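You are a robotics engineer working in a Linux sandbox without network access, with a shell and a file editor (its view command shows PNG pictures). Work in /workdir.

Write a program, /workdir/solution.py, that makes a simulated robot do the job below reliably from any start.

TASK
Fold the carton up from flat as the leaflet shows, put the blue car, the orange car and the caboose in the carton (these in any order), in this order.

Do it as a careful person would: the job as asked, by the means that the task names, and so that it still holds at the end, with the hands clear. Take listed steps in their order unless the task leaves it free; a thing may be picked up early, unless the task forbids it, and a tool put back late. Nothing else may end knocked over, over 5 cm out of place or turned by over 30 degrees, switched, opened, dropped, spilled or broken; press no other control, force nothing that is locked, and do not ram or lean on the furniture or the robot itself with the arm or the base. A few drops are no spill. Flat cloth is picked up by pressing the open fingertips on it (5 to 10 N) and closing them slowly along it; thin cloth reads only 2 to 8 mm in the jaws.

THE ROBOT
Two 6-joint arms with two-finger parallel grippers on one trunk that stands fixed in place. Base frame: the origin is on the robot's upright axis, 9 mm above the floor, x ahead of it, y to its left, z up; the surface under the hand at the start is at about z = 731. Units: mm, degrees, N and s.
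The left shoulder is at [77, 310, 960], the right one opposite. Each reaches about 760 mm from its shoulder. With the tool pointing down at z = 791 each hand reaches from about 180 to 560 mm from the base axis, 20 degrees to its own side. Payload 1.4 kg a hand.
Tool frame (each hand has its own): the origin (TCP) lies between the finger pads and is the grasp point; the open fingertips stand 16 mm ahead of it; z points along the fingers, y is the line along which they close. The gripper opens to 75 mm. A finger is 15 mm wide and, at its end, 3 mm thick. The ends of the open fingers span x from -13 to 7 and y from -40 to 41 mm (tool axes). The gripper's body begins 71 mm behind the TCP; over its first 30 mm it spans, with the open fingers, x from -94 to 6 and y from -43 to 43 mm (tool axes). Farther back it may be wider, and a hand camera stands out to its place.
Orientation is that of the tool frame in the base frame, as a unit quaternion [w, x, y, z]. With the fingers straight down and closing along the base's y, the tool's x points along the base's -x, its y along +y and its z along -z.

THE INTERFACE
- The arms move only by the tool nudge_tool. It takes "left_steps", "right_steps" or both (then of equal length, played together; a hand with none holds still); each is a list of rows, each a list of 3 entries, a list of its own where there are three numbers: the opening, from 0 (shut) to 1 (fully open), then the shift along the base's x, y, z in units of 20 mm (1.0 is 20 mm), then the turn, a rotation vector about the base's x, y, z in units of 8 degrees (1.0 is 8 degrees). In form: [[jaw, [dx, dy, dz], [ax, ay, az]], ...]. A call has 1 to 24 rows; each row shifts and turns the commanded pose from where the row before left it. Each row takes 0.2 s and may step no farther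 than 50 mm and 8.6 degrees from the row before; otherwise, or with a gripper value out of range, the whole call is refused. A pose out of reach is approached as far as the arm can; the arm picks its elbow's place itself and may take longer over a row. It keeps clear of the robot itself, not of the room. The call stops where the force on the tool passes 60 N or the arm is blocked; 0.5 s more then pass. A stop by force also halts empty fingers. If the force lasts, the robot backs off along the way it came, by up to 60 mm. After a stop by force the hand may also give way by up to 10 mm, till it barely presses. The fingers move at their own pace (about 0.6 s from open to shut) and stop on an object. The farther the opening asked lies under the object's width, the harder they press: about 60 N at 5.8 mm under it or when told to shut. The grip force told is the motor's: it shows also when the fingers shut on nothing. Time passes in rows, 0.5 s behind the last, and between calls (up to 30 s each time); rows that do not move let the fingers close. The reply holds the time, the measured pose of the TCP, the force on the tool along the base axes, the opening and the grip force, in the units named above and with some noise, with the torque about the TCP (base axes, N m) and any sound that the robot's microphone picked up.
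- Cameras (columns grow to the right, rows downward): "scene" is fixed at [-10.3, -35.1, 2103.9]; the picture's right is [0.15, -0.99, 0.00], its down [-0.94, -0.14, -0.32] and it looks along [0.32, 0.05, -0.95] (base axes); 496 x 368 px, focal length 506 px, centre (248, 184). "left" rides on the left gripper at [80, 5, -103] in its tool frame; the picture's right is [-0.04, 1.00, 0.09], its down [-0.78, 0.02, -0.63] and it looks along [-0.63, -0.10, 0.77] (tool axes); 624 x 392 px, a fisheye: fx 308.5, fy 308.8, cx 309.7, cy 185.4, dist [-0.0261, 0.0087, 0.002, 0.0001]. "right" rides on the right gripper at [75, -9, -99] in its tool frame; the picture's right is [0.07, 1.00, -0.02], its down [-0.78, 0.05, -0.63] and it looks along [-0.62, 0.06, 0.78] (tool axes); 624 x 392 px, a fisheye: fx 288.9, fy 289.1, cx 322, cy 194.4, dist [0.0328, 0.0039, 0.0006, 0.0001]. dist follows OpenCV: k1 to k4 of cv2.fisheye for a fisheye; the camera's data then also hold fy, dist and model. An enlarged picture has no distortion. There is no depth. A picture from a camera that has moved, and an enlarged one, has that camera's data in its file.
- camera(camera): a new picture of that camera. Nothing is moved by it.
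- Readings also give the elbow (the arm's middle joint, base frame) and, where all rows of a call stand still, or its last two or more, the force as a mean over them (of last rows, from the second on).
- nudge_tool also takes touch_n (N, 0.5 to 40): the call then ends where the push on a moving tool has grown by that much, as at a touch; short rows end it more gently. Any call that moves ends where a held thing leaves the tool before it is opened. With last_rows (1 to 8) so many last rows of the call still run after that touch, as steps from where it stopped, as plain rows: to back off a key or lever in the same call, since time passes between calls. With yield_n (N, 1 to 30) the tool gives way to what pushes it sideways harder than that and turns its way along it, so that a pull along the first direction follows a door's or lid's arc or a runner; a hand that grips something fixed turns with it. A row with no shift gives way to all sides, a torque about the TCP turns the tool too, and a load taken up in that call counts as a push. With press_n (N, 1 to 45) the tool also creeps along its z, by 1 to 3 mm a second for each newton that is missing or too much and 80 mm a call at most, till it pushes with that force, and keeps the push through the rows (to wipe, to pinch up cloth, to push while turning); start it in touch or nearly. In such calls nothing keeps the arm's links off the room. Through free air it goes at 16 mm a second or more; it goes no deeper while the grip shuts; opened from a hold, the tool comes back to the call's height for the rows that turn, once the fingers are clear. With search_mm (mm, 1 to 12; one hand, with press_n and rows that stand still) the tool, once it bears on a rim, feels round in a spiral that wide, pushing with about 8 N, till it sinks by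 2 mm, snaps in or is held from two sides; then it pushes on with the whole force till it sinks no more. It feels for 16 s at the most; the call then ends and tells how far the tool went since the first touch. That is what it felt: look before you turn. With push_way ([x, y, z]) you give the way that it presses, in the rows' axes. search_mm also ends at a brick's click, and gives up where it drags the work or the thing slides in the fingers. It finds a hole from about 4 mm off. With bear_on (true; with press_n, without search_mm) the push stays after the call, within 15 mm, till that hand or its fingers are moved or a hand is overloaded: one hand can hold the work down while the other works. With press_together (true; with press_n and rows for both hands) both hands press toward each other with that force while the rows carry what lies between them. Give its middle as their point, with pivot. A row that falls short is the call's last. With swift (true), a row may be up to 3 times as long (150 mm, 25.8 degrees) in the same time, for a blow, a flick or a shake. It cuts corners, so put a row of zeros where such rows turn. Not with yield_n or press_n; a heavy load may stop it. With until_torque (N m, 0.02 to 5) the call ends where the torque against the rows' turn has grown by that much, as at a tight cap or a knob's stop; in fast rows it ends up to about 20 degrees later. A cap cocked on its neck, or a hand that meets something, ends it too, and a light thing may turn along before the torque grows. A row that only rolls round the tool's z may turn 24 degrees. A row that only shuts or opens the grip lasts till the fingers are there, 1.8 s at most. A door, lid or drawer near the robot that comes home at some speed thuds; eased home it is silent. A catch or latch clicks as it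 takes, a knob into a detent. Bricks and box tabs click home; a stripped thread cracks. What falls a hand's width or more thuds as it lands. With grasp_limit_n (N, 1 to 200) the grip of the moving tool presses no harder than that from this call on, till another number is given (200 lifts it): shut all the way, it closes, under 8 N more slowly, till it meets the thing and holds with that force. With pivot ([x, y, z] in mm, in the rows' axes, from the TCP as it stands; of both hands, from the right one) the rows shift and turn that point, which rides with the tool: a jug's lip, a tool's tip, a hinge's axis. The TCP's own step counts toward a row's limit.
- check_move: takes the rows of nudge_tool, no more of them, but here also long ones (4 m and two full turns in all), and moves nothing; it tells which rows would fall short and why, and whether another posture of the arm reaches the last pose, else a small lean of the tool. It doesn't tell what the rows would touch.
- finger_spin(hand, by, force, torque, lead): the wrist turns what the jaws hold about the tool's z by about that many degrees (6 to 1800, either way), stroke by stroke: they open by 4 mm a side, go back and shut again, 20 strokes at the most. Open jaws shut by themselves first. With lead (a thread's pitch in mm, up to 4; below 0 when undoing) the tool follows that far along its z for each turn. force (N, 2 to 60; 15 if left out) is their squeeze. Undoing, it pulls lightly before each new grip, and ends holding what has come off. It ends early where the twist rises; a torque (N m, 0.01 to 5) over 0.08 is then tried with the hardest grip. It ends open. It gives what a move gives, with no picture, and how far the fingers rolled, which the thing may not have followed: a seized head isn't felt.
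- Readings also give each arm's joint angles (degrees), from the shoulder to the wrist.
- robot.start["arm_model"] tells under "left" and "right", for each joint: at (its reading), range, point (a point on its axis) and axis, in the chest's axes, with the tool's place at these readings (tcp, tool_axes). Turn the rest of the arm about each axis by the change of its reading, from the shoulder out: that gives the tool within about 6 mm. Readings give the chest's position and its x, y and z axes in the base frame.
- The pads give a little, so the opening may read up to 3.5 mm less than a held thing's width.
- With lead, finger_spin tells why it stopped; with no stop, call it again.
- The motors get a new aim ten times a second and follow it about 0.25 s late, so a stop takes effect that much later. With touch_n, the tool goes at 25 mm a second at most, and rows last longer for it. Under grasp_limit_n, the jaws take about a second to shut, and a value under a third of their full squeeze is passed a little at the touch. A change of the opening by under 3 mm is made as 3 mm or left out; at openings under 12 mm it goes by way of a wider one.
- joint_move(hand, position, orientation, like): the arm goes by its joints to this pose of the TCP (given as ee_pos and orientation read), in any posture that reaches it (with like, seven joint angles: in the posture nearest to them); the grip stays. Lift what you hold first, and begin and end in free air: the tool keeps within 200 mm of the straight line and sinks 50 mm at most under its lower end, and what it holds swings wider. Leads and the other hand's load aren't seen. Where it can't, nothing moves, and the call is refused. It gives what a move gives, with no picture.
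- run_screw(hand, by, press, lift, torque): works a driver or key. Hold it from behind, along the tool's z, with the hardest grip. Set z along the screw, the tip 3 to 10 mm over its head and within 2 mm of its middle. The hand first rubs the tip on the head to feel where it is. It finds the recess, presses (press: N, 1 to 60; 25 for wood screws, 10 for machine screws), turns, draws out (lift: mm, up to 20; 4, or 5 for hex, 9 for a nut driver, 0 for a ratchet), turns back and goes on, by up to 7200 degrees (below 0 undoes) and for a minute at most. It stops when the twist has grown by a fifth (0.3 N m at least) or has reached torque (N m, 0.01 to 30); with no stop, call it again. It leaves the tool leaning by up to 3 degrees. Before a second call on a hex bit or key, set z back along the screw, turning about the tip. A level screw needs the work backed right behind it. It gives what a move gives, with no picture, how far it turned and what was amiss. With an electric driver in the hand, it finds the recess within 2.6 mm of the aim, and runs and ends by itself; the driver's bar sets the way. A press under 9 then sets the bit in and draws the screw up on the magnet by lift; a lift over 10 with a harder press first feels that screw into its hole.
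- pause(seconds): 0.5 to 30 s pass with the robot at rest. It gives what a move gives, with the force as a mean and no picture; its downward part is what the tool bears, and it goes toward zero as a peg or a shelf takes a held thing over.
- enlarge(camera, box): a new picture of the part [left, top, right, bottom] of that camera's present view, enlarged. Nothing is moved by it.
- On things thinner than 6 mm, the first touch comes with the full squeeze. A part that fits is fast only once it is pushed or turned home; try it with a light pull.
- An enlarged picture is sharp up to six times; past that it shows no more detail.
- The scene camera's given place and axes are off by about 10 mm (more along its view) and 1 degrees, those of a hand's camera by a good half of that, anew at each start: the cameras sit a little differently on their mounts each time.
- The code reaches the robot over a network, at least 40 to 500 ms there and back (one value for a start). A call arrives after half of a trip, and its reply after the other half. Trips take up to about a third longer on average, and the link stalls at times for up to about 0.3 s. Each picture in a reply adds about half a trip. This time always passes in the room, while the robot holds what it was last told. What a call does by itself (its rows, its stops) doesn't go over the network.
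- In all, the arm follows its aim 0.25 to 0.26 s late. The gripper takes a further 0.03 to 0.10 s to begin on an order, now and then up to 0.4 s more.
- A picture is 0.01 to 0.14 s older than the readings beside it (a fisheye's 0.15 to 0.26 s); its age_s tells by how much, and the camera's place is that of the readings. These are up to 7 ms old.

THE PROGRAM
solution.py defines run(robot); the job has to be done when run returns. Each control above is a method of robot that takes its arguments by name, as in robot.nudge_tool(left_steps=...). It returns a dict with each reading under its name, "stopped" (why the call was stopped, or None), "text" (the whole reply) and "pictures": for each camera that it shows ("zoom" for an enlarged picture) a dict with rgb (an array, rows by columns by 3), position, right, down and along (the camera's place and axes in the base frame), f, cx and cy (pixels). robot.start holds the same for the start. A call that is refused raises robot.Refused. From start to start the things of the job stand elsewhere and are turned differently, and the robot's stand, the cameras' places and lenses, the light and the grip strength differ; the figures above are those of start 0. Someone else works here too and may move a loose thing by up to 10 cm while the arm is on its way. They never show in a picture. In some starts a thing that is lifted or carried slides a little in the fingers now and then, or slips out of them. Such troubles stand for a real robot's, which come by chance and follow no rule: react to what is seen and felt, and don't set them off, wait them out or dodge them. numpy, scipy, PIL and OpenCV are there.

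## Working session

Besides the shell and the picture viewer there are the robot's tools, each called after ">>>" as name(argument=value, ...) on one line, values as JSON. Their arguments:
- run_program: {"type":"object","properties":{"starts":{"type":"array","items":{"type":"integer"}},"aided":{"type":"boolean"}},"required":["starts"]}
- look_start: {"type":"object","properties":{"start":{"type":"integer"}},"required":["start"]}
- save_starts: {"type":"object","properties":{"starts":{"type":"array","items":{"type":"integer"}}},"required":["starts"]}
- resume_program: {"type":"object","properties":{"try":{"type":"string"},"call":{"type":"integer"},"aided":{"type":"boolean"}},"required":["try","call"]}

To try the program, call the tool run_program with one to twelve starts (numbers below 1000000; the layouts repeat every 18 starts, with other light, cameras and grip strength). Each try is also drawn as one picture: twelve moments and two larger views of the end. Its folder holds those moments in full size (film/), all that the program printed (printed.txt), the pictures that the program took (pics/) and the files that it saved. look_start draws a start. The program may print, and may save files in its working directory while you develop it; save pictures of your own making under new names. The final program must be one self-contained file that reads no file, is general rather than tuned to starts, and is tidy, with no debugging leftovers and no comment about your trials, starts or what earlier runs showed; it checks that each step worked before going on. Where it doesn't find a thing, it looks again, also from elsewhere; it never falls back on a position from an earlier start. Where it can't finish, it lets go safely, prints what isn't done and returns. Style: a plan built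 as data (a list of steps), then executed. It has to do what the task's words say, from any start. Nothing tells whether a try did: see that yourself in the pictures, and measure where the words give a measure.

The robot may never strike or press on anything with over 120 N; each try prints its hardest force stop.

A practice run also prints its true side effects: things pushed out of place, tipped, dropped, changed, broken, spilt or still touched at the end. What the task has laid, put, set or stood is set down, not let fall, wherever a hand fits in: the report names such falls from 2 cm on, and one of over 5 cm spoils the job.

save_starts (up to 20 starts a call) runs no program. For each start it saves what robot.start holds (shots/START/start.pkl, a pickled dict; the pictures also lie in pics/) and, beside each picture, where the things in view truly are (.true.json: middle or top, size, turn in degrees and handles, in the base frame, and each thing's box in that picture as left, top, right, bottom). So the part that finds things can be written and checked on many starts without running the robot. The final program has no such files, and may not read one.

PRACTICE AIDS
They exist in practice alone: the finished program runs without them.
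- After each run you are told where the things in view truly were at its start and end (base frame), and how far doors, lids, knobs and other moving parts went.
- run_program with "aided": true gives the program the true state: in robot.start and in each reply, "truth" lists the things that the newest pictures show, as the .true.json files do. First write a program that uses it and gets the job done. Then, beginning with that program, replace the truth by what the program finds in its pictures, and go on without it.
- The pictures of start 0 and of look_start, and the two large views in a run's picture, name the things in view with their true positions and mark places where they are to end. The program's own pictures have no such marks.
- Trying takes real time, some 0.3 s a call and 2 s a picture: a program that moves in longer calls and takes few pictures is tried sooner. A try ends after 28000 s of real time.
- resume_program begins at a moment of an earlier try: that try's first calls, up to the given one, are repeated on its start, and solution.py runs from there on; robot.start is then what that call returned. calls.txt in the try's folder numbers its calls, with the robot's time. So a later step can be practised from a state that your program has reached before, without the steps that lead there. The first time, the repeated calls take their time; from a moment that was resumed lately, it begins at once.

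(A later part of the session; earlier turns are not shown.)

```bash
cd /workdir && wc -l src/*.py && cat build.sh && cat src/10_geometry.py src/20_arm.py
```

```text
   113 src/10_geometry.py
   263 src/20_arm.py
   186 src/30_vision.py
   135 src/40_carton.py
   196 src/45_tracking.py
   151 src/47_cars.py
   191 src/50_space.py
   232 src/60_eyes.py
   556 src/70_folding.py
   142 src/75_packing.py
   102 src/80_job.py
  2267 total
#!/bin/bash
cat src/*.py "$@" > solution.py
"""Folds a roll-end carton up from its flat blank and packs three model cars into it.

Units are mm, N and degrees (joint vectors: radians). A pose is a 4 x 4 matrix.
The carton's frame lies under the middle of its floor: x towards the back wall,
y towards the left side wall, z up from the mat.
"""
import re
from collections import Counter, namedtuple
from contextlib import suppress
from copy import copy
from functools import partial
from itertools import permutations, product

import cv2
import numpy as np
from scipy.optimize import least_squares
from scipy.spatial.distance import cdist
from scipy.spatial.transform import Rotation

X, Y, Z = np.eye(3)


class Trouble(Exception):
    """A step can't go on as it was planned."""


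class NoRoom(Trouble):
    """The hands can't get at the work where it lies."""


# ---------------------------------------------------------------- geometry

def vec(*values):
    return np.array(values, float)


def first_of(pair):
    return pair[0]


def sin(degrees):
    return np.sin(np.radians(degrees))


def cos(degrees):
    return np.cos(np.radians(degrees))


def norm(vectors):
    return np.linalg.norm(vectors, axis=-1)


def unit(vectors):
    return vectors / (norm(vectors)[..., None] + 1e-12)


def turn(axis, degrees=1.0):
    return Rotation.from_rotvec(np.radians(np.multiply(axis, degrees))).as_matrix()


def turn_vector(rotation):
    return np.degrees(Rotation.from_matrix(rotation).as_rotvec())


def pose_of(position, rotation=np.eye(3)):
    pose = np.zeros(np.shape(position)[:-1] + (4, 4))
    pose[..., :3, :3], pose[..., :3, 3], pose[..., 3, 3] = rotation, position, 1
    return pose


def level_pose(x, y, z, yaw):
    return pose_of(vec(x, y, z), turn(Z, yaw))


def yaw_of(pose):
    return np.degrees(np.arctan2(pose[1, 0], pose[0, 0]))


def carry(pose, points):
    """Points given in the pose's frame, in the frame outside it."""
    return points @ pose[:3, :3].T + pose[:3, 3]


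def within(pose, points):
    """Points given outside, in the pose's own frame."""
    return (points - pose[:3, 3]) @ pose[:3, :3]


def nudged(pose, change):
    """The pose shifted by change[:3] and turned on the spot by change[3:]."""
    return pose_of(pose[:3, 3] + change[:3], turn(change[3:]) @ pose[:3, :3])


def change_between(first, second):
    return np.r_[second[:3, 3] - first[:3, 3], turn_vector(second[:3, :3] @ first[:3, :3].T)]


def poses_between(first, last, count):
    change = change_between(first, last)
    return [nudged(first, change * share) for share in np.linspace(0, 1, count)]


def box_distance(points, low, high):
    """Signed distance of points from a box that lies along the axes."""
    beyond = np.maximum(np.subtract(low, points), points - high)
    return norm(np.maximum(beyond, 0)) + np.minimum(beyond.max(-1), 0)


def downward(yaw=0.0, ahead=0.0, left=0.0):
    """Fingers down and turned by yaw, then pointed so many degrees towards +x and +y."""
    return turn(vec(left, -ahead, 0)) @ turn(Z, yaw) @ np.diag([-1.0, 1.0, -1.0])


# ---------------------------------------------------------------- the arms

SHOULDER = vec(60, 300, 960)
SHOULDER_OFFSET = 20.0
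LINKS = vec(264.0, 252.24, 74.0)
ELBOW_CRANK = np.radians(13.76)
WRIST_TO_TCP = vec(44.0, 0, 166.3)
JOINT_LOW = np.radians([-140, -80, 26, -87, -85, -116])
JOINT_HIGH = np.radians([140, 115, 165, 87, 85, 116])
JOINT_STIFFNESS = vec(350, 350, 350, 17, 14, 11.5) * 1000
FULL_JAW = 75.0
TIP = vec(1.5, 0, 16)

# Balls (x, y, z, radius) that fill the hand, in the tool's frame; a finger's y counts from its pad.
FINGER_BALLS = np.array([
    (1.5, 0, 12, 5), (1, 0, 3, 6), (-9, 0, 1, 5), (0, 2, -10, 7), (-18, 1, -12, 6),
    (-3, 6, -26, 10), (-30, 3, -26, 8), (-6, 10, -46, 14), (-46, 6, -46, 14)], float)
FINGER_CORNERS = np.array([
    (7, 0, 16), (7, 3, 16), (-4, 0, 16), (-4, 3, 16), (7, 7, -6), (-26, 4, -6), (7, 23, -44), (-64, 0, -44),
    (7, 23, -71), (7, 0, -71), (-85, 0, -71)], float)
FINGER_RIDGES = vec(((7, 3, 16), (7, 10, -20)), ((-4, 3, 16), (-40, 4, -20)))
PALM_CORNERS = np.array(list(product((-94, 6), (-50, 0, 50), (-62, -90))), float)
HAND_BALLS = np.array([
    (-16, 22, -78, 24), (-16, -22, -78, 24), (-72, 22, -78, 24), (-72, -22, -78, 24),
    (-44, 0, -115, 32), (-44, 0, -165, 36), (87, 0, -116, 20), (55, 0, -112, 9), (22, 0, -108, 9)], float)


def axis_turns(axis, angles):
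    """Rotation matrices about the x, y or z axis (0, 1, 2) for an array of radians."""
    a, b = (axis + 1) % 3, (axis + 2) % 3
    result = np.zeros(np.shape(angles) + (3, 3))
    result[..., axis, axis] = 1
    result[..., a, a] = result[..., b, b] = np.cos(angles)
    result[..., b, a], result[..., a, b] = np.sin(angles), -np.sin(angles)
    return result


def forward(joints, side):
    """Tool poses, and a point and the axis of each joint, for joint vectors."""
    heading = axis_turns(2, joints[..., 0])
    outward, across = heading[..., 0], heading[..., 1]
    pitch = np.cumsum(joints[..., 1:4], -1) - (0, ELBOW_CRANK, 0)
    points = [SHOULDER * (1, side, 1) + 0 * outward]
    points.append(points[0] + SHOULDER_OFFSET * outward)
    for k, length in enumerate(LINKS):
        angle = pitch[..., k, None]
        points.append(points[-1] + length * (np.sin(angle) * outward + np.cos(angle) * Z))
    wrist = heading @ axis_turns(1, pitch[..., 2])
    tool = wrist @ axis_turns(0, joints[..., 4]) @ axis_turns(2, joints[..., 5])
    axes = [heading[..., 2], across, across, across, wrist[..., 0], tool[..., 2]]
    pose = pose_of(points[-1] + tool @ WRIST_TO_TCP, tool)
    return pose, np.stack(points + points[-1:], -2), np.stack(axes, -2)


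def inverse(poses, side):
    """Joint vectors for tool poses; beyond the reach the elbow comes out straight."""
    tool = poses[..., :3, :3]
    wrist = poses[..., :3, 3] - tool @ WRIST_TO_TCP - SHOULDER * (1, side, 1)
    heading = np.arctan2(wrist[..., 1], wrist[..., 0])
    local = axis_turns(2, -heading) @ tool
    pitch = np.arctan2(local[..., 0, 2], local[..., 2, 2]) % (2 * np.pi)
    swing = -np.arcsin(np.clip(local[..., 1, 2], -1, 1))
    roll = np.arctan2(local[..., 1, 0], local[..., 1, 1])
    out = norm(wrist[..., :2]) - SHOULDER_OFFSET - LINKS[2] * np.sin(pitch)
    up = wrist[..., 2] - LINKS[2] * np.cos(pitch)
    upper, fore = LINKS[:2]
    bend = np.arccos(np.clip((out**2 + up**2 - upper**2 - fore**2) / (2 * upper * fore), -1, 1))
    lift = np.arctan2(out, up) - np.arctan2(fore * np.sin(bend), upper + fore * np.cos(bend))
    elbow = bend + ELBOW_CRANK
    return np.stack([heading, lift, elbow, pitch - lift - elbow, swing, roll], -1)


def arm_balls(joints, jaws, side):
    """Centres (poses x balls x 3) and radii of balls that fill fingers, hand and forearm."""
    poses, points, axes = forward(joints, side)
    balls = np.vstack([FINGER_BALLS, FINGER_BALLS * (1, -1, 1, 1), HAND_BALLS])
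    slide = np.repeat([0.5, -0.5, 0], [len(FINGER_BALLS)] * 2 + [len(HAND_BALLS)])
    local = balls[:, :3] + np.multiply.outer(np.outer(jaws, slide), Y)
    hand = local @ poses[:, :3, :3].transpose(0, 2, 1) + poses[:, None, :3, 3]
    elbow, wrist = points[:, 2], points[:, 3]
    motor = 0.85 * points[:, 4] + 0.15 * wrist - 68 * axes[:, 4]
    arm = [motor] + [wrist + share * (elbow - wrist) for share in np.linspace(0, 1, 6)]
    return np.concatenate([hand, np.stack(arm, 1)], 1), np.r_[balls[:, 3], 40, 51, 36, 33, 33, 36, 58]


# A waypoint: the tool's true pose, its opening, and the force and torque that it is to exert there.
Way = namedtuple("Way", "pose jaw wrench", defaults=[np.zeros(6)])


def way(frame, point, rotation, jaw, at=TIP, force=(0, 0, 0)):
    """Puts the tool's point `at` on a point, pushing there with a force; all in the given frame."""
    bare = Way(frame @ pose_of(point - rotation @ at, rotation), jaw)
    return pushing(bare, at, frame[:3, :3] @ force)


def pushing(waypoint, at, force):
    lever = waypoint.pose[:3, :3] @ at
    return waypoint._replace(wrench=waypoint.wrench + np.r_[force, np.cross(lever, force)])


def shifted(waypoint, shift):
    return Way(pose_of(waypoint.pose[:3, 3] + shift, waypoint.pose[:3, :3]), waypoint.jaw)


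class Hand:
    """One arm: what it reads, what it was told, and how its readings differ from the truth."""

    JOINTS, MOUNT, BASE, SAG = slice(0, 6), slice(6, 12), slice(12, 18), 18
    USUAL_ERRORS = np.r_[np.zeros(18), 2.0]
    ERROR_SPREAD = vec(1, 1.2, 2, 2.5, 2.5, 3.5, 6, 6, 6, 0.7, 0.7, 0.7, 7, 7, 7, 0.7, 1, 0.5, 1.5)

    def __init__(self, name, side, reply):
        self.name, self.side = name, side
        self.errors = self.USUAL_ERRORS.copy()
        self.load = None
        self.wariness = 0.0
        self.cast = PLAIN_CAST
        self.read(reply)
        self.command, self.jaw = self.reading, min(self.width, FULL_JAW)
        self.goal = self.here

    def read(self, reply):
        w, x, y, z = reply[self.name + "_orientation"]
        self.reading = pose_of(vec(*reply[self.name + "_ee_pos"]), Rotation.from_quat([x, y, z, w]).as_matrix())
        self.joints = inverse(self.reading, self.side)
        self.width = reply[self.name + "_gripper_width"]
        self.squeeze = reply[self.name + "_finger_force"]
        self.force = vec(*reply[self.name + "_wrist_force"])

    def joint_errors(self, joints, errors):
        result = np.zeros_like(joints) + errors[self.JOINTS]
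        pitch = np.cumsum(joints[..., 1:4], -1)[..., 1:] - (ELBOW_CRANK, 0)
        result[..., 2] += errors[self.SAG] * (np.sin(pitch) @ LINKS[1:] - 240) / 300
        return np.radians(result)

    def true_pose(self, joints, errors=None):
        errors = self.errors if errors is None else errors
        return nudged(forward(joints + self.joint_errors(joints, errors), self.side)[0], errors[self.BASE])

    def camera_pose(self, view, errors=None):
        errors = self.errors if errors is None else errors
        return self.true_pose(view.joints, errors) @ nudged(view.mount, errors[self.MOUNT])

    @property
    def pose(self):
        return self.true_pose(self.joints)

    @property
    def here(self):
        return Way(self.pose, self.jaw)

    def balls(self):
        """Balls that fill the whole arm as it stands."""
        joints = inverse(self.pose, self.side)
        centres, radii = arm_balls(joints[None], [self.width], self.side)
        upper_arm = np.linspace(*forward(joints, self.side)[1][1:3], 5)
        return np.vstack([centres[0], upper_arm]), np.r_[radii, [45] * 5]

    def solve(self, ways):
        """Joint readings at the waypoints, and the commands that make the soft joints push as asked."""
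        poses, base = np.array([w.pose for w in ways]), self.errors[self.BASE]
        joints = inverse(pose_of(poses[:, :3, 3] - base[:3], turn(-base[3:]) @ poses[:, :3, :3]), self.side)
        joints -= self.joint_errors(joints, self.errors)
        tools, points, axes = forward(joints, self.side)
        wrench = np.array([w.wrench for w in ways])[:, None]
        torque = np.cross(tools[:, None, :3, 3] - points, wrench[..., :3]) + wrench[..., 3:]
        return joints, joints + (torque * axes).sum(-1) / JOINT_STIFFNESS

    def postures(self, ways):
        """The joints at the waypoints as read, as commanded and as they truly stand."""
        return *self.solve(ways), inverse(np.array([w.pose for w in ways]), self.side)


class Rig:
    """The robot: turns waypoints into rows of nudge_tool and takes pictures."""

    ROWS_PER_CALL = 24

    def __init__(self, robot):
        self.robot = robot
        self.left, self.right = Hand("left", 1, robot.start), Hand("right", -1, robot.start)
        self.hands = [self.left, self.right]
        self.clicks = 0

    def other(self, hand):
        return self.right if hand is self.left else self.left

    def rows(self, paths, step, swing):
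        """Rows for hands that pass their waypoints together, the waypoint of each row, and the last commands."""
        poses = {hand: [hand.command, *forward(hand.solve(ways)[1], hand.side)[0]] for hand, ways in paths.items()}
        rows, aims = {hand: [] for hand in paths}, []
        for k in range(min(map(len, paths.values()))):
            changes = {hand: change_between(*poses[hand][k:k + 2]) for hand in paths}
            count = int(max(max(norm(c[:3]) / step, norm(c[3:]) / swing) for c in changes.values())) + 1
            aims += [k] * count
            for hand, change in changes.items():
                jaw = float(np.clip(paths[hand][k].jaw / FULL_JAW, 0, 1))
                rows[hand] += [[jaw, (change[:3] / count / 20).tolist(), (change[3:] / count / 8).tolist()]] * count
        return rows, aims, {hand: poses[hand][-1] for hand in paths}

    def allows(self, hand, ways):
        """Asks the robot whether the hand could pass the waypoints without meeting the robot itself."""
        rows = self.rows({hand: ways[::-1][::len(ways) // self.ROWS_PER_CALL + 1][::-1]}, np.inf, np.inf)[0][hand]
        return "fall short" not in self.robot.check_move(**{hand.name + "_steps": rows})["text"]

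    def play(self, paths, step=40.0, swing=8.0, **options):
        """Moves through the waypoints, at most step mm and swing degrees in a row."""
        rows, aims, ends = self.rows(paths, step, swing)
        for first in range(0, len(aims), self.ROWS_PER_CALL):
            batch = {hand: hand_rows[first:first + self.ROWS_PER_CALL] for hand, hand_rows in rows.items()}
            reply = self.robot.nudge_tool(**{hand.name + "_steps": batch[hand] for hand in batch}, **options)
            self.clicks += reply["text"].count("click")
            for hand in self.hands:
                hand.read(reply)
            for hand in batch:
                hand.jaw = batch[hand][-1][0] * FULL_JAW
            if reply["stopped"] or "out of reach" in reply["text"]:
                return self.pick_up_after(reply, paths, aims[first:], dict(options, step=step, swing=swing))
        for hand, end in ends.items():
            hand.command, hand.goal = end, paths[hand][-1]

    def pick_up_after(self, reply, paths, aims, options):
        """A stop lets both arms go slack. If it was only card slipping off a pad, the move goes on."""
        for hand in self.hands:
            hand.command = hand.reading
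        slipped = re.search(r"row (\d+).*left the tool", reply["text"])
        if not slipped or any(hand.load for hand in paths):
            for hand in self.hands:
                hand.goal = hand.here
                hand.wariness += 6 * (hand.name + " hand out of reach" in reply["text"])
            raise Trouble(reply["stopped"] or "a pose was out of reach")
        passed = aims[min(int(slipped[1]), len(aims) - 1)]
        count = min(map(len, paths.values()))
        self.play({hand: paths.get(hand, [hand.goal] * count)[passed:] for hand in self.hands}, **options)

    def move(self, hand, *ways, **options):
        self.play({hand: ways}, **options)

    def settle(self, hand, goal, tolerance=1.5):
        """In free air: takes out what the soft joints have left of the way to the goal."""
        for _ in range(3):
            hand.command = hand.reading
            if norm(change_between(hand.pose, goal.pose) * (1, 1, 0.5, 1, 1, 0.5)) < tolerance:
                break
            self.move(hand, goal, goal, step=10)

    def hand_view(self, hand):
        view = View(self.robot.camera(camera=hand.name)["pictures"][hand.name])
        view.hand, view.joints, view.mount = hand, hand.joints, np.linalg.inv(hand.reading) @ view.told
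        view.pose, view.cast = hand.camera_pose(view), hand.cast
        for sign in (1, -1):
            view.hide(carry(hand.pose, (FINGER_CORNERS + hand.width / 2 * Y) * (1, sign, 1)), 12)
        view.hide(carry(hand.pose, PALM_CORNERS), 12)
        view.hide_balls(*self.other(hand).balls())
        return view

    def scene_view(self):
        view = View(self.robot.camera(camera="scene")["pictures"]["scene"])
        for hand in self.hands:
            view.hide_balls(*hand.balls())
        return view
```

```bash
cd /workdir && cat src/70_folding.py
```

```text
# ---------------------------------------------------------------- folding

HOLD_FORCE = 40.0
CARD_GRIP = 30.0
FLAT, LIFTED = 7.0, 18.0
PINCH_SPAN = 68.0
# The opening, the inward tilt and the outer fingertip's height while the jaws close a side wall.
CLOSING = np.repeat([(35, 0, 23), (35, 6, 14), (31, 8, 15), (26, 8, 15), (20, 6, 16), (14, 3, 17), (7, 0, 18)], 3, 0)
EASY = 26.0


def pad(rotation, jaw, inner):
    """The lowest point of the pad that lies towards (inner = 1) or away from (-1) the frame's +x."""
    return TIP + vec(-5.5 * np.tanh(8 * rotation[2, 0]), inner * np.sign(rotation[0, 1]) * jaw / 2, 0)


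def across_crease(yaw, lean, tilt=0.0):
    """Jaws closing along the frame's x, leaning along the crease, the hand tilted inwards over it."""
    return turn(Y, tilt) @ turn(X, lean) @ downward(yaw)


def ray(angle):
    """Along a panel that has been folded this far, in the frame that faces it."""
    return vec(-cos(angle), 0, sin(angle))


def flap_edge(y, upright, roll):
    """The side flap's free edge, with the outer wall so far up and the inner wall so far rolled."""
    return (vec(-SIDE_HINGE, y, CARD / 2) + WALL_HEIGHT * ray(upright) + (INNER_HINGE - TOP_HINGE) * ray(upright + roll / 2)
            + (SIDE_EDGE - INNER_HINGE) * ray(upright + roll) - CARD / 2 * ray(upright + roll + 90))


def on_flap(frame, y, rotation, shape, jaw, inner, depth):
    """A fingertip pushing the side flap on, so far below the flap's edge."""
    heading, steepest = sum(shape), np.degrees(np.arctan2(-rotation[2, 2], rotation[0, 2]))
    push = np.interp(heading, (0, 40, 90, 160, 225, 245), (0.5, 1.5, 2.2, 3.2, 3.2, 0))
    force = push * ray(np.interp(heading, (0, 90, 160, 225, 270), (90, 180, 230, 285, 360)))
    force -= np.interp(heading, (20, 60), (1.5, 0)) * ray(shape[0] + shape[1] / 2)
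    at = pad(rotation, jaw + np.interp(heading, (90, 180), (10, 0)) * (inner > 0), inner)
    return way(frame, flap_edge(y, *shape) - depth * ray(max(heading, steepest)), rotation, jaw, at, force)


def on_wall(frame, y, rotation, angle, effort, last_jaw=34):
    """The outer pad carrying a wall round its crease; at first it lifts the edge by friction."""
    steepest = np.degrees(np.arctan2(-rotation[2, 2], rotation[0, 2]))
    jaw, depth = np.interp(angle, (30, 90), (FULL_JAW, last_jaw)), np.interp(angle, (35, 75), (11, 14))
    point = vec(-WALL_HINGE - CARD / 2 * sin(angle), y, CARD / 2) + WALL_HEIGHT * ray(angle) - depth * ray(max(angle, steepest))
    bend = np.interp(angle, (20, 45, 90, 150), (0, 3.5, 6.5, 9))
    force = bend * ray(angle + 90) - np.interp(angle, (20, 60), (5, 1)) * ray(angle)
    return way(frame, point, rotation, jaw, pad(rotation, jaw, -1), effort * force)


def splinted(frame, y, yaw, lean, upright, heading, jaw, push):
    """The jaws round the side flap down to just past its top crease, so that only this crease can bend."""
    rotation = across_crease(yaw, lean, heading - 90)
    point = vec(-SIDE_HINGE, y, CARD / 2) + (WALL_HEIGHT - 5) * ray(upright)
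    return way(frame, point, rotation, jaw, pad(rotation, 0, 1), push * ray(upright + 90))


def run_up(frame, first, gap, height=35):
    """Comes down outside an edge, so as to meet it from the side."""
    outside = shifted(first, -gap * frame[:3, 0])
    return [shifted(outside, height * Z - 8 * frame[:3, 0]), outside]


def mounting_flap(frame, y, yaw, lean, tilt):
    """The inner finger ploughs the outer wall upright and rides over its top onto the inner wall."""
    rotation, crease = across_crease(yaw, lean, tilt), vec(-SIDE_HINGE, y, CARD / 2)
    ways = [way(frame, crease + 52 * ray(angle) + 4.5 * ray(angle - 90), rotation, 14, pad(rotation, 14, 1), push * ray(angle + 90))
            for angle, push in ((18, 0), (28, 4), (38, 5), (50, 4))]
    outside = shifted(ways[0], -75 * frame[:3, 0] + 10 * Z)
    ways += [on_flap(frame, y, rotation, shape, jaw, 1, depth) for *shape, jaw, depth in (
        (62, 46, 14, 58), (76, 51, 14, 44), (90, 55, 14, 33), (90, 57, 40, 33), (90, 59, 62, 33), (90, 63, 62, 33))]
    return [shifted(outside, 45 * Z), outside, *ways]


def catching_flap(frame, y, yaw, lean, tilt, upright):
    """The open jaws come down round a flap that has sprung back curled, and the outer pad stands it up."""
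    frame = frame @ pose_of((WALL_HINGE - SIDE_HINGE) * X)
    ways = [on_wall(frame, y, across_crease(yaw, lean, tilt - np.interp(angle, (50, 90), (0, 15))), angle, 0.5, FULL_JAW)
            for angle in np.linspace(max(16, upright - 5), 95, 8)]
    return run_up(frame, ways[0], 9, 60) + ways


def rolling_down(frame, y, yaw, lean, tilt, curl):
    """The inner finger rolls the inner wall down into the carton."""
    ways = []
    for roll in np.linspace(np.clip(curl, 70, 110), 145, 8):
        reach, slant = np.interp(roll, (70, 145), (26, 44)), np.interp(roll, (120, 145), (tilt, -8))
        jaw = (10 + reach * sin(roll)) / cos(slant) + np.interp(roll, (70, 95), (16, 2))
        ways.append(on_flap(frame, y, across_crease(yaw, lean, slant), (90, roll), jaw, 1, 58 - reach))
    return ways + closing_up(frame, y, yaw, lean)


def closing_up(frame, y, yaw, lean):
    """The jaws close the doubled wall; rocking back on its top as they do so lifts the tabs over the floor."""
    ways = []
    for jaw, slant, z in CLOSING:
        rotation, behind = across_crease(yaw, lean, slant), SIDE_HINGE + 0.5 + 45 * sin(slant)
        ways.append(way(frame, vec(-behind, y, z), rotation, jaw, pad(rotation, jaw, -1)))
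    return ways


def awkwardness(carton):
    """Grows as the carton lies farther from square in front of the robot."""
    return abs(carton[0, 3] - 395) / 8 + abs(carton[1, 3]) / 16 + abs(yaw_of(carton)) / 3


class Moves:
    """Works out the ways in which the hands could bend each crease, best first."""

    def __init__(self, rig, space):
        self.rig, self.space = rig, space

    def stances(self, places, tilts):
        """Hands, places along a crease and turns of the tool to choose from."""
        return product(self.rig.hands, places, (90, -90), range(-40, 41, 10), tilts)

    def pinches(self, wall):
        """The open fingers stand astride a flat wall, from its edge to past its crease, and tilt."""
        space, options = self.space, []
        frame = space.carton @ facing(wall)
        for hand, y, yaw, lean, angle in self.stances(range(-90, 91, 30), (32, 36)):
            rotation = across_crease(yaw, lean, -2.5 if space.folds[wall] < FLAT else 0.5)
            pin, point = pad(rotation, FULL_JAW, 1), vec(PINCH_SPAN - WALL_EDGE, y, CARD)
            landed = way(frame, point, rotation, FULL_JAW, pin)
            tilted = way(frame, point, turn(Y, angle) @ rotation, FULL_JAW, pin, -HOLD_FORCE * Z)
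            rim = BOARD_HALF[0] - abs(within(space.board, carry(frame, vec(-WALL_EDGE, y, 0)))[0])
            cost = abs(lean) / 2 + abs(y) / 15 + np.interp(rim, (-25, -8, 8, 18), (15, 60, 60, 0)) + 36 - angle
            options.append(Option(cost, hand, [shifted(landed, 30 * Z), landed, tilted], angle))
        return [best(space.rank(options, space.standing(with_ears(wall))))]

    def wall_sweeps(self, wall):
        """A pad takes the lifted edge and sweeps the wall far past upright, since it springs back."""
        space, options = self.space, []
        frame = space.carton @ facing(wall)
        for hand, y, yaw, lean, tilt in self.stances((-90, -60, -30, 0, 30, 60, 90), (-20, -10, -3)):
            start = max(14, 20 + tilt, space.folds[wall] - 12)
            stages = [(angle, 1) for angle in np.r_[start, np.linspace(start, 152, 13), 152]] + [(125, 0), (95, 0), (60, 0)]
            ways = [on_wall(frame, y, across_crease(yaw, lean, np.interp(angle, (40, 90), (tilt, tilt / 2))), angle, effort)
                    for angle, effort in stages]
            ways = run_up(frame, ways[0], 12) + ways + [shifted(ways[-1], 35 * Z)]
            options.append(Option(abs(lean) / 2 + (tilt + 20) / 2 + abs(y) / 20, hand, ways))
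        moving = [rim_points(with_ears(wall), {**space.folds, wall: angle}) for angle in range(105, 151, 15)]
        return self.with_pin(space.rank(options, space.standing(with_ears(wall))), moving)

    def wall_raisings(self, wall):
        sweep = self.wall_sweeps(wall)
        return sweep if self.space.folds[wall] >= LIFTED else [max(*self.pinches(wall), sweep[0], key=cost_of)]

    def ear_sweeps(self, ear, farthest=158):
        """The shut fingers sweep an ear in and on, so that it springs back to nearly square."""
        space, wall, options = self.space, Panel("wall", ear.x, 0), []
        start, leaning, touch = space.folds[ear], min(space.folds[wall], 70), vec(ear.x * 118, ear.y * 153, CARD / 2)
        angles = np.r_[max(start - 25, -3), np.linspace(start, farthest, 11), 115, 80, 50]
        stages = [{ear: angle, wall: np.interp(angle, (100, farthest), (leaning, 54))} for angle in angles]
        plates = [space.carton @ panel_pose(ear, folds) for folds in stages]
        pushes = [0] + [crease_torque(angle, start, 56) / 46 + 0.5 for angle in angles[1:-3]] + [0] * 3
        ridges = np.vstack([along(tip, root, 2) for tip, root in FINGER_RIDGES])
        ridges = np.vstack([ridges, ridges * (1, -1, 1)]) - TIP
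        for yaw, ahead, left in product(range(-120, 121, 30), (-20, -10, 0, 12, 24, 36), (-24, -12, 0, 12, 24)):
            rotation = space.carton[:3, :3] @ downward(yaw, ahead, left)
            ways, overhang = [], []
            for plate, push in zip(plates, pushes):
                local = plate[:3, :3].T @ rotation
                finger = ridges @ local.T
                lead = finger[finger[:, 0] * ear.x < 20, 2].max()
                ways.append(way(plate, touch - (lead + CARD / 2) * Z, local, 0, force=push * Z))
                overhang.append(lead)
            ways[0] = shifted(ways[0], 18 * cos(angles[0]) * ear.x * space.carton[:3, 0])
            lifts = [max(0, 9 - within(space.carton, carry(w.pose, TIP))[2]) for w in ways]
            ways = [w._replace(pose=shifted(w, lift * Z).pose) for w, lift in zip(ways, lifts)]
            ways = [shifted(ways[0], 45 * Z), *ways, shifted(ways[-1], 35 * Z)]
            cost = np.hypot(ahead, left) / 3 + max(overhang[4:]) / 2 + overhang[-4]
            options += [Option(cost, hand, ways) for hand in self.rig.hands]
        moving = [rim_points([ear], folds) for folds in stages[-8:-3:2]]
        return self.with_pin(space.rank(options, space.standing([ear]), enough=8), moving)

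    def side_sweeps(self, outer):
        """A pad takes the side flap's lifted edge and raises the flap as a whole.

        The jaws then break the top crease, which would otherwise stay stiff and keep the tabs
        out of their slots, and stand the outer wall upright.
        """
        space, flap, options = self.space, side_flap(outer), []
        frame = space.carton @ facing(outer)
        for hand, y, yaw, lean, tilt in self.stances((-10, 0, 10), (-30, -20)):
            rotation = across_crease(yaw, lean, tilt)
            ways = [on_flap(frame, y, rotation, shape, jaw, -1, depth) for *shape, jaw, depth in (
                *[(7, 4, 75, 15)] * 2, (14, 12, 75, 15), (22, 20, 75, 15), (30, 28, 70, 15), (42, 28, 60, 15),
                (55, 22, 48, 15), (62, 16, 40, 15), (64, 10, 40, 38), (66, 4, 40, 62))]
            ways += [splinted(frame, y, yaw, lean, *stage) for stage in (
                (76, 70, 14, 1), *[(70, 70, 0, 0)] * 5, (58, 80, 0, -4), (45, 90, 0, -7), (30, 100, 0, -7),
                *[(15, 106, 0, -8)] * 2, (45, 100, 0, 0), (75, 98, 0, 3), (91, 96, 0, 4),
                (70, 85, 0, 1), (48, 78, 0, 0), (48, 78, 30, 0))]
            ways = run_up(frame, ways[0], 16) + ways + [shifted(ways[-1], -80 * ways[-1].pose[:3, 2])]
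            options.append(Option(abs(lean) + (tilt + 30) + abs(y) / 6, hand, ways))
        moving = [rim_points(flap, dict(zip(flap, (92, 5))))]
        return self.team(space.rank(options, space.standing(whole_side(outer))), partial(self.clamps, walls=WALLS, moving=moving))

    def rolls(self, inner):
        """One finger rolls the inner wall over and down, and the other backs the outer wall.

        The ear of a wall that leans out would prop the inner wall up, so the other hand holds
        one wall upright till the inner wall lies over its ear, and then the other wall.
        """
        space, flap, options = self.space, side_flap(inner), []
        frame, (upright, curl) = space.carton @ facing(inner), map(space.folds.get, flap)
        for hand, *stance in self.stances((-25, 0, 25), (-20, -10)):
            over = catching_flap(frame, *stance, upright) if curl > CURLED else mounting_flap(frame, *stance)
            y, _, lean, tilt = stance
            cost = abs(lean) / 2 + (tilt + 20) / 2 + abs(y) / 5
            options.append(Option(cost, hand, over + rolling_down(frame, *stance, curl), len(over)))
        moving = [rim_points(flap, dict(zip(flap, (95, roll)))) for roll in range(40, 160, 20)]
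        ranked = space.rank(options, space.standing(whole_side(inner)), enough=8)
        leaning = [wall for wall in WALLS if space.folds[wall] < 80]
        if leaning and curl < CURLED:
            return self.team(ranked, *[partial(self.clamps, walls=[wall], moving=moving) for wall in WALLS])
        if leaning or upright < 20:
            return self.team(ranked, partial(self.clamps, walls=leaning or WALLS, moving=moving))
        return self.with_pin(ranked, moving)

    def straddles(self, inner):
        """The fingers come astride a side wall that is rolled in, but whose tabs haven't found their slots."""
        frame, options = self.space.carton @ facing(inner), []
        for hand, y, yaw, lean, _ in self.stances((-25, 0, 25), [0]):
            ways = closing_up(frame, y, yaw, lean)
            options.append(Option(abs(lean) / 2 + abs(y) / 5, hand, [shifted(ways[0], 65 * Z), *ways]))
        return self.with_pin(self.space.rank(options, self.space.standing(whole_side(inner)), enough=8), [])

    def presses(self, inner):
        """The ends of the shut fingers lie across the top of a side wall."""
        frame, options = self.space.carton @ facing(inner), []
        for hand, y, yaw, askew, lean, tilt in product(
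                self.rig.hands, (-40, 0, 40), (0, 180), (-40, -20, 0, 20, 40), range(-30, 31, 10), (-10, 0, 10)):
            on_top = way(frame, vec(-INSIDE[1] - 2, y, WALL_HEIGHT + 4), across_crease(yaw + askew, lean, tilt), 0)
            cost = abs(askew) / 5 + abs(lean) / 4 + abs(tilt) + abs(y) / 20
            options.append(Option(cost, hand, [shifted(on_top, 30 * Z), on_top, pushing(on_top, TIP, -HOLD_FORCE * Z)]))
        return [best(self.space.rank(options, self.space.standing(whole_side(inner))))]

    def in_the_way(self, moving, without=()):
        return np.vstack([self.space.standing(without)] + [carry(self.space.carton, points) for points in moving])

    def pins(self, hand, moving):
        """The shut fingers press the floor down, clear of the card that is to move."""
< truncated lines 246-267 >
...gh=10)
        return ranked

    def haul(self, place, grips):
        """The best of the grips on a wall that can take the carton to the place."""
        options = []
        for grip in grips:
            held = np.linalg.inv(self.space.carton) @ shifted(grip.ways[-3], 5 * Z).pose
            path = [Way(pose @ held, 0) for pose in poses_between(self.space.carton, place, 5)]
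            free = path[-1]._replace(jaw=grip.ways[0].jaw)
            options.append(Option(grip.cost, grip.hand, path + [free, shifted(free, 65 * Z)], grip))
        return best(self.space.rank(options))

    def places(self):
        """Places on the board to which the carton can slide past the cars, those that suit both arms first."""
        space, options = self.space, []
        rim, corners, outside = rim_points(space.folds, space.folds), flat_corners(FLOOR), space.without(space.packed()).cars
        rim = np.vstack([rim, *product((-40, 0, 40), (-225, -200, 200, 225), [CARD])])

        def room(pose):
            return np.min([beside(car, carry(pose, rim)) for car in outside.values()], initial=60)

        least = min(room(space.carton) - 2, 12)
        for x, y, yaw in product(range(-60, 61, 15), range(-140, 141, 20), range(-24, 25, 6)):
            pose = level_pose(*carry(space.board, vec(x, y, 0))[:2], space.carton[2, 3], yaw)
            on_board = np.abs(within(space.board, carry(pose, corners))[:, 0]).max() < BOARD_HALF[0]
            if on_board and within(space.board, carry(pose, rim))[:, 0].max() < 180 and room(pose) > least:
                if min(map(room, poses_between(space.carton, pose, 7))) > least:
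                    options.append(Option(awkwardness(pose) + (60 - room(pose)) / 8, None, None, pose))
        return sorted(options, key=cost_of)

    def effort(self, plan, panel):
        try:
            return plan(panel)[0].cost
        except NoRoom:
            return np.inf

    def better_place(self, plan, panel, effort):
        """The haul to a place where the panel is clearly easier to fold, or None."""
        space, here, hauls = self.space, self.space.carton, []
        walls = [wall for wall in WALLS if space.folds[wall] > 45]
        grips = sorted((grip for hand in self.rig.hands for grip in self.clamps(hand, walls)), key=cost_of)[:80]
        places = self.places() if grips else []
        for _ in range(16):
            if not places or (hauls and best(hauls).cost < EASY - 8):
                break
            place = places[0].choice
            places = [other for other in places if norm(change_between(place, other.choice) * (1, 1, 0, 0, 0, 3)) > 30]
            try:
                haul = self.haul(place, grips)
            except NoRoom:
                continue
            space.move_carton(place)
            hauls.append(haul._replace(cost=self.effort(plan, panel) + awkwardness(place) - awkwardness(here)))
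            space.move_carton(here)
        return best(hauls) if hauls and best(hauls).cost < effort - 8 else None

    def with_pin(self, options, moving):
        return self.team(options, partial(self.pins, moving=moving))

    def team(self, options, *kinds):
        """The best of the options that leaves the other hand room for a hold of each kind, and those holds."""
        holds, teams = {}, []
        for work in options[:60]:
            if teams and work.cost > best(teams).cost - 5 * len(kinds):
                break
            if work.hand not in holds:
                holds[work.hand] = [kind(self.rig.other(work.hand)) for kind in kinds]
            chosen = [partner(work, own) for own in holds[work.hand]]
            if all(chosen):
                teams.append(Option(work.cost + sum(map(cost_of, chosen)), None, None, (work, *chosen)))
        return best(teams).choice


def partner(work, holds):
    """The hold that best keeps out of the working arm's way and keeps the carton from spinning."""
    if not holds:
        return None
    places, forces = np.array([(w.pose[:3, 3], w.wrench[:3]) for w in work.ways]).swapaxes(0, 1)
    levers = places - np.array([hold.ways[-1].pose[None, :3, 3] for hold in holds])
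    costs = np.abs(np.cross(levers, forces)[..., 2]).max(1) / 50 + list(map(cost_of, holds))
    balls, fitting = swept(work.hand, work.ways[::2]), []
    for batch in np.array_split(np.argsort(costs), len(holds) // 30 + 1):
        if fitting and best(fitting).cost < costs[batch[0]]:
            break
        held = swept(holds[0].hand, [holds[k].ways[end] for k in batch for end in (0, -1)])
        gaps = ball_gaps(held, balls).reshape(len(batch), -1).min(1)
        fitting += [holds[k]._replace(cost=costs[k] + max(0, 12 - gap)) for k, gap in zip(batch, gaps) if gap > 0]
    return min(fitting, key=cost_of, default=None)


class Folder:
    """Bends the carton's creases."""

    def __init__(self, rig, space, mover, eyes):
        self.rig, self.space, self.mover, self.eyes = rig, space, mover, eyes
        self.moves = Moves(rig, space)
        self.clicked, self.deeds = set(), {inner: [] for inner in INNERS}

    def arrive(self, option, held=False, later=()):
        """Goes to an option's first waypoint, and moves the option to where that hand then sees the carton."""
        hand = option.hand
        self.mover.travel(hand, [*option.ways, *later], other_stays=held)
        correction = self.eyes.apparent_carton(hand, held) @ np.linalg.inv(self.space.carton)
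        ways = [w._replace(pose=correction @ w.pose) for w in option.ways]
        self.rig.settle(hand, ways[0])
        return option._replace(ways=ways)

    def bear_down(self, hand, force, at=TIP):
        """Presses from where the fingers have come to rest, till they sink no further; gives that place of rest."""
        for _ in range(5):
            rest, height = hand.here, hand.reading[2, 3]
            self.rig.move(hand, pushing(rest, at, -force * Z), step=8)
            if height - hand.reading[2, 3] < 0.4 * (height - hand.command[2, 3]):
                break
        return rest

    def prise(self, wall):
        """One fingertip pins the floor while the other squeezes the wall's edge, and the hand tilts."""
        rig, flat = self.rig, self.space.folds[wall] < FLAT
        _, hand, (_, landed, tilted), angle = self.arrive(*self.moves.pinches(wall))
        frame, shut = self.space.carton @ facing(wall), PINCH_SPAN - 21

        def pressing(waypoint, hook_force, shove):
            rotation = frame[:3, :3].T @ waypoint.pose[:3, :3]
            pinned = pushing(waypoint._replace(jaw=shut), pad(rotation, PINCH_SPAN, 1), shove * frame[:3, 0] - HOLD_FORCE * Z)
            return pushing(pinned, pad(rotation, PINCH_SPAN, -1), hook_force * Z)

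        rig.move(hand, landed, step=6)
        bearing = TIP if flat else pad(frame[:3, :3].T @ landed.pose[:3, :3], FULL_JAW, 1)
        self.bear_down(hand, 22, bearing)
        astride = shifted(hand.here, 3 * frame[:3, 0])
        closing = [pressing(astride, hook_force * flat, 4) for hook_force in (-5, -5, -4, -3, -2, -2)]
        rig.move(hand, closing[0]._replace(jaw=FULL_JAW), *closing[1:], grasp_limit_n=10)
        DBG('close', hand, frame, -1)
        rotation = frame[:3, :3].T @ hand.pose[:3, :3]
        pin = pad(rotation, hand.width + 3, 1)
        pivot = within(frame, carry(hand.pose, pin))
        rig.move(hand, *[pressing(way(frame, pivot, turn(Y, tilt) @ rotation, shut, pin), 3, 10 * sin(tilt))
                         for tilt in np.r_[1, np.linspace(3, angle, 7)]])
        DBG('tilt', hand, frame, -1)
        if shut + 2 < hand.width < FULL_JAW - 3:
            self.space.folds[wall] = sprung_back(self.space.folds[wall] + angle - 2)
        free = shifted(tilted, 7 * Z)
        rig.move(hand, free._replace(jaw=shut), free, free, shifted(free, 30 * Z), grasp_limit_n=10)
        DBG('rel', hand, frame, -1)

    def take_hold(self, hold):
        """Lands the holding hand and presses; gives the hold as it was taken."""
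        hand, force = hold.hand, -hold.ways[-1].wrench[2]
        self.rig.move(hand, *hold.ways[1:-1], pushing(hold.ways[-2], TIP, -10 * Z), step=10, grasp_limit_n=CARD_GRIP)
        rest = self.bear_down(hand, force)
        DBG('hold', hand, self.space.carton, 0, hold.ways[-1])
        if hold.choice:
            self.space.folds[hold.choice] = UPRIGHT
        return hold._replace(ways=hold.ways[:-1] + [rest, pushing(rest, TIP, -force * Z)])

    def let_go(self, hold):
        loose = shifted(hold.ways[-3], 8 * Z)
        self.rig.move(hold.hand, hold.ways[-2], loose, loose._replace(jaw=hold.ways[0].jaw), hold.ways[0], step=20)

    def against(self, hold, worker, ways, squeeze=CARD_GRIP):
        """Plays the worker's waypoints while the holder pushes the other way."""
        counter = [pushing(hold.ways[-1], TIP, -0.7 * w.wrench[:3] * (1, 1, 0)) for w in ways]
        for a, b in SPLIT(ways):
            self.rig.play({worker: ways[a:b], hold.hand: counter[a:b]}, step=9, grasp_limit_n=squeeze)
            DBG('w%d' % b, worker, self.space.carton, 0, ways[b - 1])

    def take_places(self, work, hold):
        """One hand takes its hold, and the other comes to the start of its work."""
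        hold = self.take_hold(self.arrive(hold))
        return self.arrive(work, held=True), hold

    def sweep(self, work, hold):
        work, hold = self.take_places(work, hold)
        self.against(hold, work.hand, work.ways)
        self.let_go(hold)

    def shift_carton(self, haul):
        """Takes the carton by a wall and slides it to another place on the board."""
        rig, hand = self.rig, haul.hand
        grip = self.arrive(haul.choice, later=haul.ways)
        rig.move(hand, *grip.ways[1:-2], *[grip.ways[-3]._replace(jaw=0)] * 4, step=10, grasp_limit_n=CARD_GRIP)
        DBG('grip', hand, self.space.carton, 0, grip.ways[-3])
        *path, free, clear = haul.ways
        rig.move(hand, *path, *[shifted(path[-1], -5 * Z)] * 2, step=10, swing=3)
        self.space.move_carton(path[-1].pose @ np.linalg.inv(path[0].pose) @ self.space.carton)
        DBG('haul', hand, self.space.carton, 0, path[-1])
        rig.move(hand, *[shifted(free, 20 * grip.choice.x * self.space.carton[:3, 0])] * 3, clear, step=20)

    def raise_wall(self, wall):
        if self.space.folds[wall] < LIFTED:
            return self.prise(wall)
        self.sweep(*self.moves.wall_sweeps(wall))
        self.space.folds.update(zip(with_ears(wall), (sprung_back(145), -5, -5)))

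    def tuck_ear(self, ear):
        self.sweep(*self.moves.ear_sweeps(ear))
        self.space.folds.update({ear: sprung_back(158), Panel("wall", ear.x, 0): 62})

    def get_under(self, outer, work, hold):
        """If the side wall lies flat, the holding hand tips the carton up till the other's fingertip is under it."""
        rig, gripped, flat = self.rig, hold.ways[-3]._replace(jaw=0), self.space.folds[outer] < 20
        if flat:
            rig.move(hold.hand, *[gripped] * 4, shifted(gripped, 42 * Z), step=10, grasp_limit_n=CARD_GRIP)
        DBG('hoist', hold.hand, self.space.carton, 0)
        rig.move(work.hand, *work.ways[1:3], step=9)
        DBG('under', work.hand, self.space.carton, 0, work.ways[2])
        if flat:
            rig.move(hold.hand, gripped, hold.ways[-1], step=10)
        DBG('down', hold.hand, self.space.carton, 0)

    def raise_side(self, outer):
        work, hold = self.take_places(*self.moves.side_sweeps(outer))
        self.get_under(outer, work, hold)
        self.against(hold, work.hand, work.ways[3:])
        self.let_go(hold)
        self.space.folds.update(zip(side_flap(outer), (sprung_back(105), 25)))

    def roll_side(self, inner):
        work, hold, *further = self.moves.rolls(inner)
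        work, hold = self.take_places(work, hold)
        self.get_under(side_flap(inner)[0], work, hold)
        self.against(hold, work.hand, work.ways[3:work.choice])
        self.space.folds.update(zip(whole_side(inner), (90, 62, 90, 90)))
        for second in further:
            self.let_go(hold)
            hold = self.take_hold(self.arrive(second, held=True))
        self.against(hold, work.hand, work.ways[work.choice:-len(CLOSING)])
        if work.hand.pose[2, 3] > work.hand.goal.pose[2, 3] + 14:
            raise Trouble("something props the inner wall up")
        self.seat_tabs(work, hold)

    def reseat_tabs(self, inner):
        self.seat_tabs(*self.take_places(*self.moves.straddles(inner)))

    def seat_tabs(self, work, hold):
        """Closes the doubled wall, and wipes the inner wall down in a grip so light that it slides on the outer one."""
        rig, hand, closing = self.rig, work.hand, work.ways[-len(CLOSING):]
        for first in (0, 9, 9, 6):
            self.against(hold, hand, closing[first:] + closing[-3:], squeeze=50)
            if hand.width < 11:
                break
        rig.move(hand, *[closing[-1]._replace(jaw=0)] * 3, grasp_limit_n=12)
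        DBG('grip', hand, self.space.carton, 0)
        self.bear_down(hand, HOLD_FORCE)
        DBG('seat', hand, self.space.carton, 0)
        relieved = shifted(closing[-1], min(0, hand.pose[2, 3] + 8 - closing[-1].pose[2, 3]) * Z)._replace(jaw=0)
        loose = relieved._replace(jaw=22)
        rig.move(hand, *[relieved] * 3, loose, loose, shifted(loose, 75 * Z), step=15)
        DBG('off', hand, self.space.carton, 0)
        self.let_go(hold)

    def press_home(self, inner):
        _, hand, (above, on_top, _), _ = self.arrive(*self.moves.presses(inner))
        self.rig.move(hand, on_top, pushing(on_top, TIP, -10 * Z), step=6)
        DBG('land', hand, self.space.carton, 0)
        self.bear_down(hand, HOLD_FORCE)
        DBG('top', hand, self.space.carton, 0)
        self.rig.move(hand, on_top, above, step=12)

    def next_locking(self, inner):
        """What a side wall needs next to get locked: the moves for it, and the deed."""
        if not is_rolled(inner, self.space.folds):
            return self.moves.rolls, self.roll_side
        if self.deeds[inner][-1:] == [self.press_home]:
            return self.moves.straddles, self.reseat_tabs
        return self.moves.presses, self.press_home

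    def lockings(self, inner):
        return self.next_locking(inner)[0](inner)

    def lock_side(self, inner):
        deed, clicks = self.next_locking(inner)[1], self.rig.clicks
        if deed == self.roll_side:
            self.clicked.discard(inner)
            self.deeds[inner].clear()
        try:
            deed(inner)
        finally:
            self.clicked |= {inner} if self.rig.clicks > clicks else set()
        self.deeds[inner].append(deed)
        self.space.folds.update(zip(side_flap(inner), (90, 180)))

    def lockedness(self, inner):
        """1 for a side that is rolled in and pressed home, and has clicked or stays shut after all that can be done."""
        presses = self.deeds[inner].count(self.press_home)
        return is_rolled(inner, self.space.folds) * (2 + min(presses, 1) + (inner in self.clicked or presses > 2)) / 4
```

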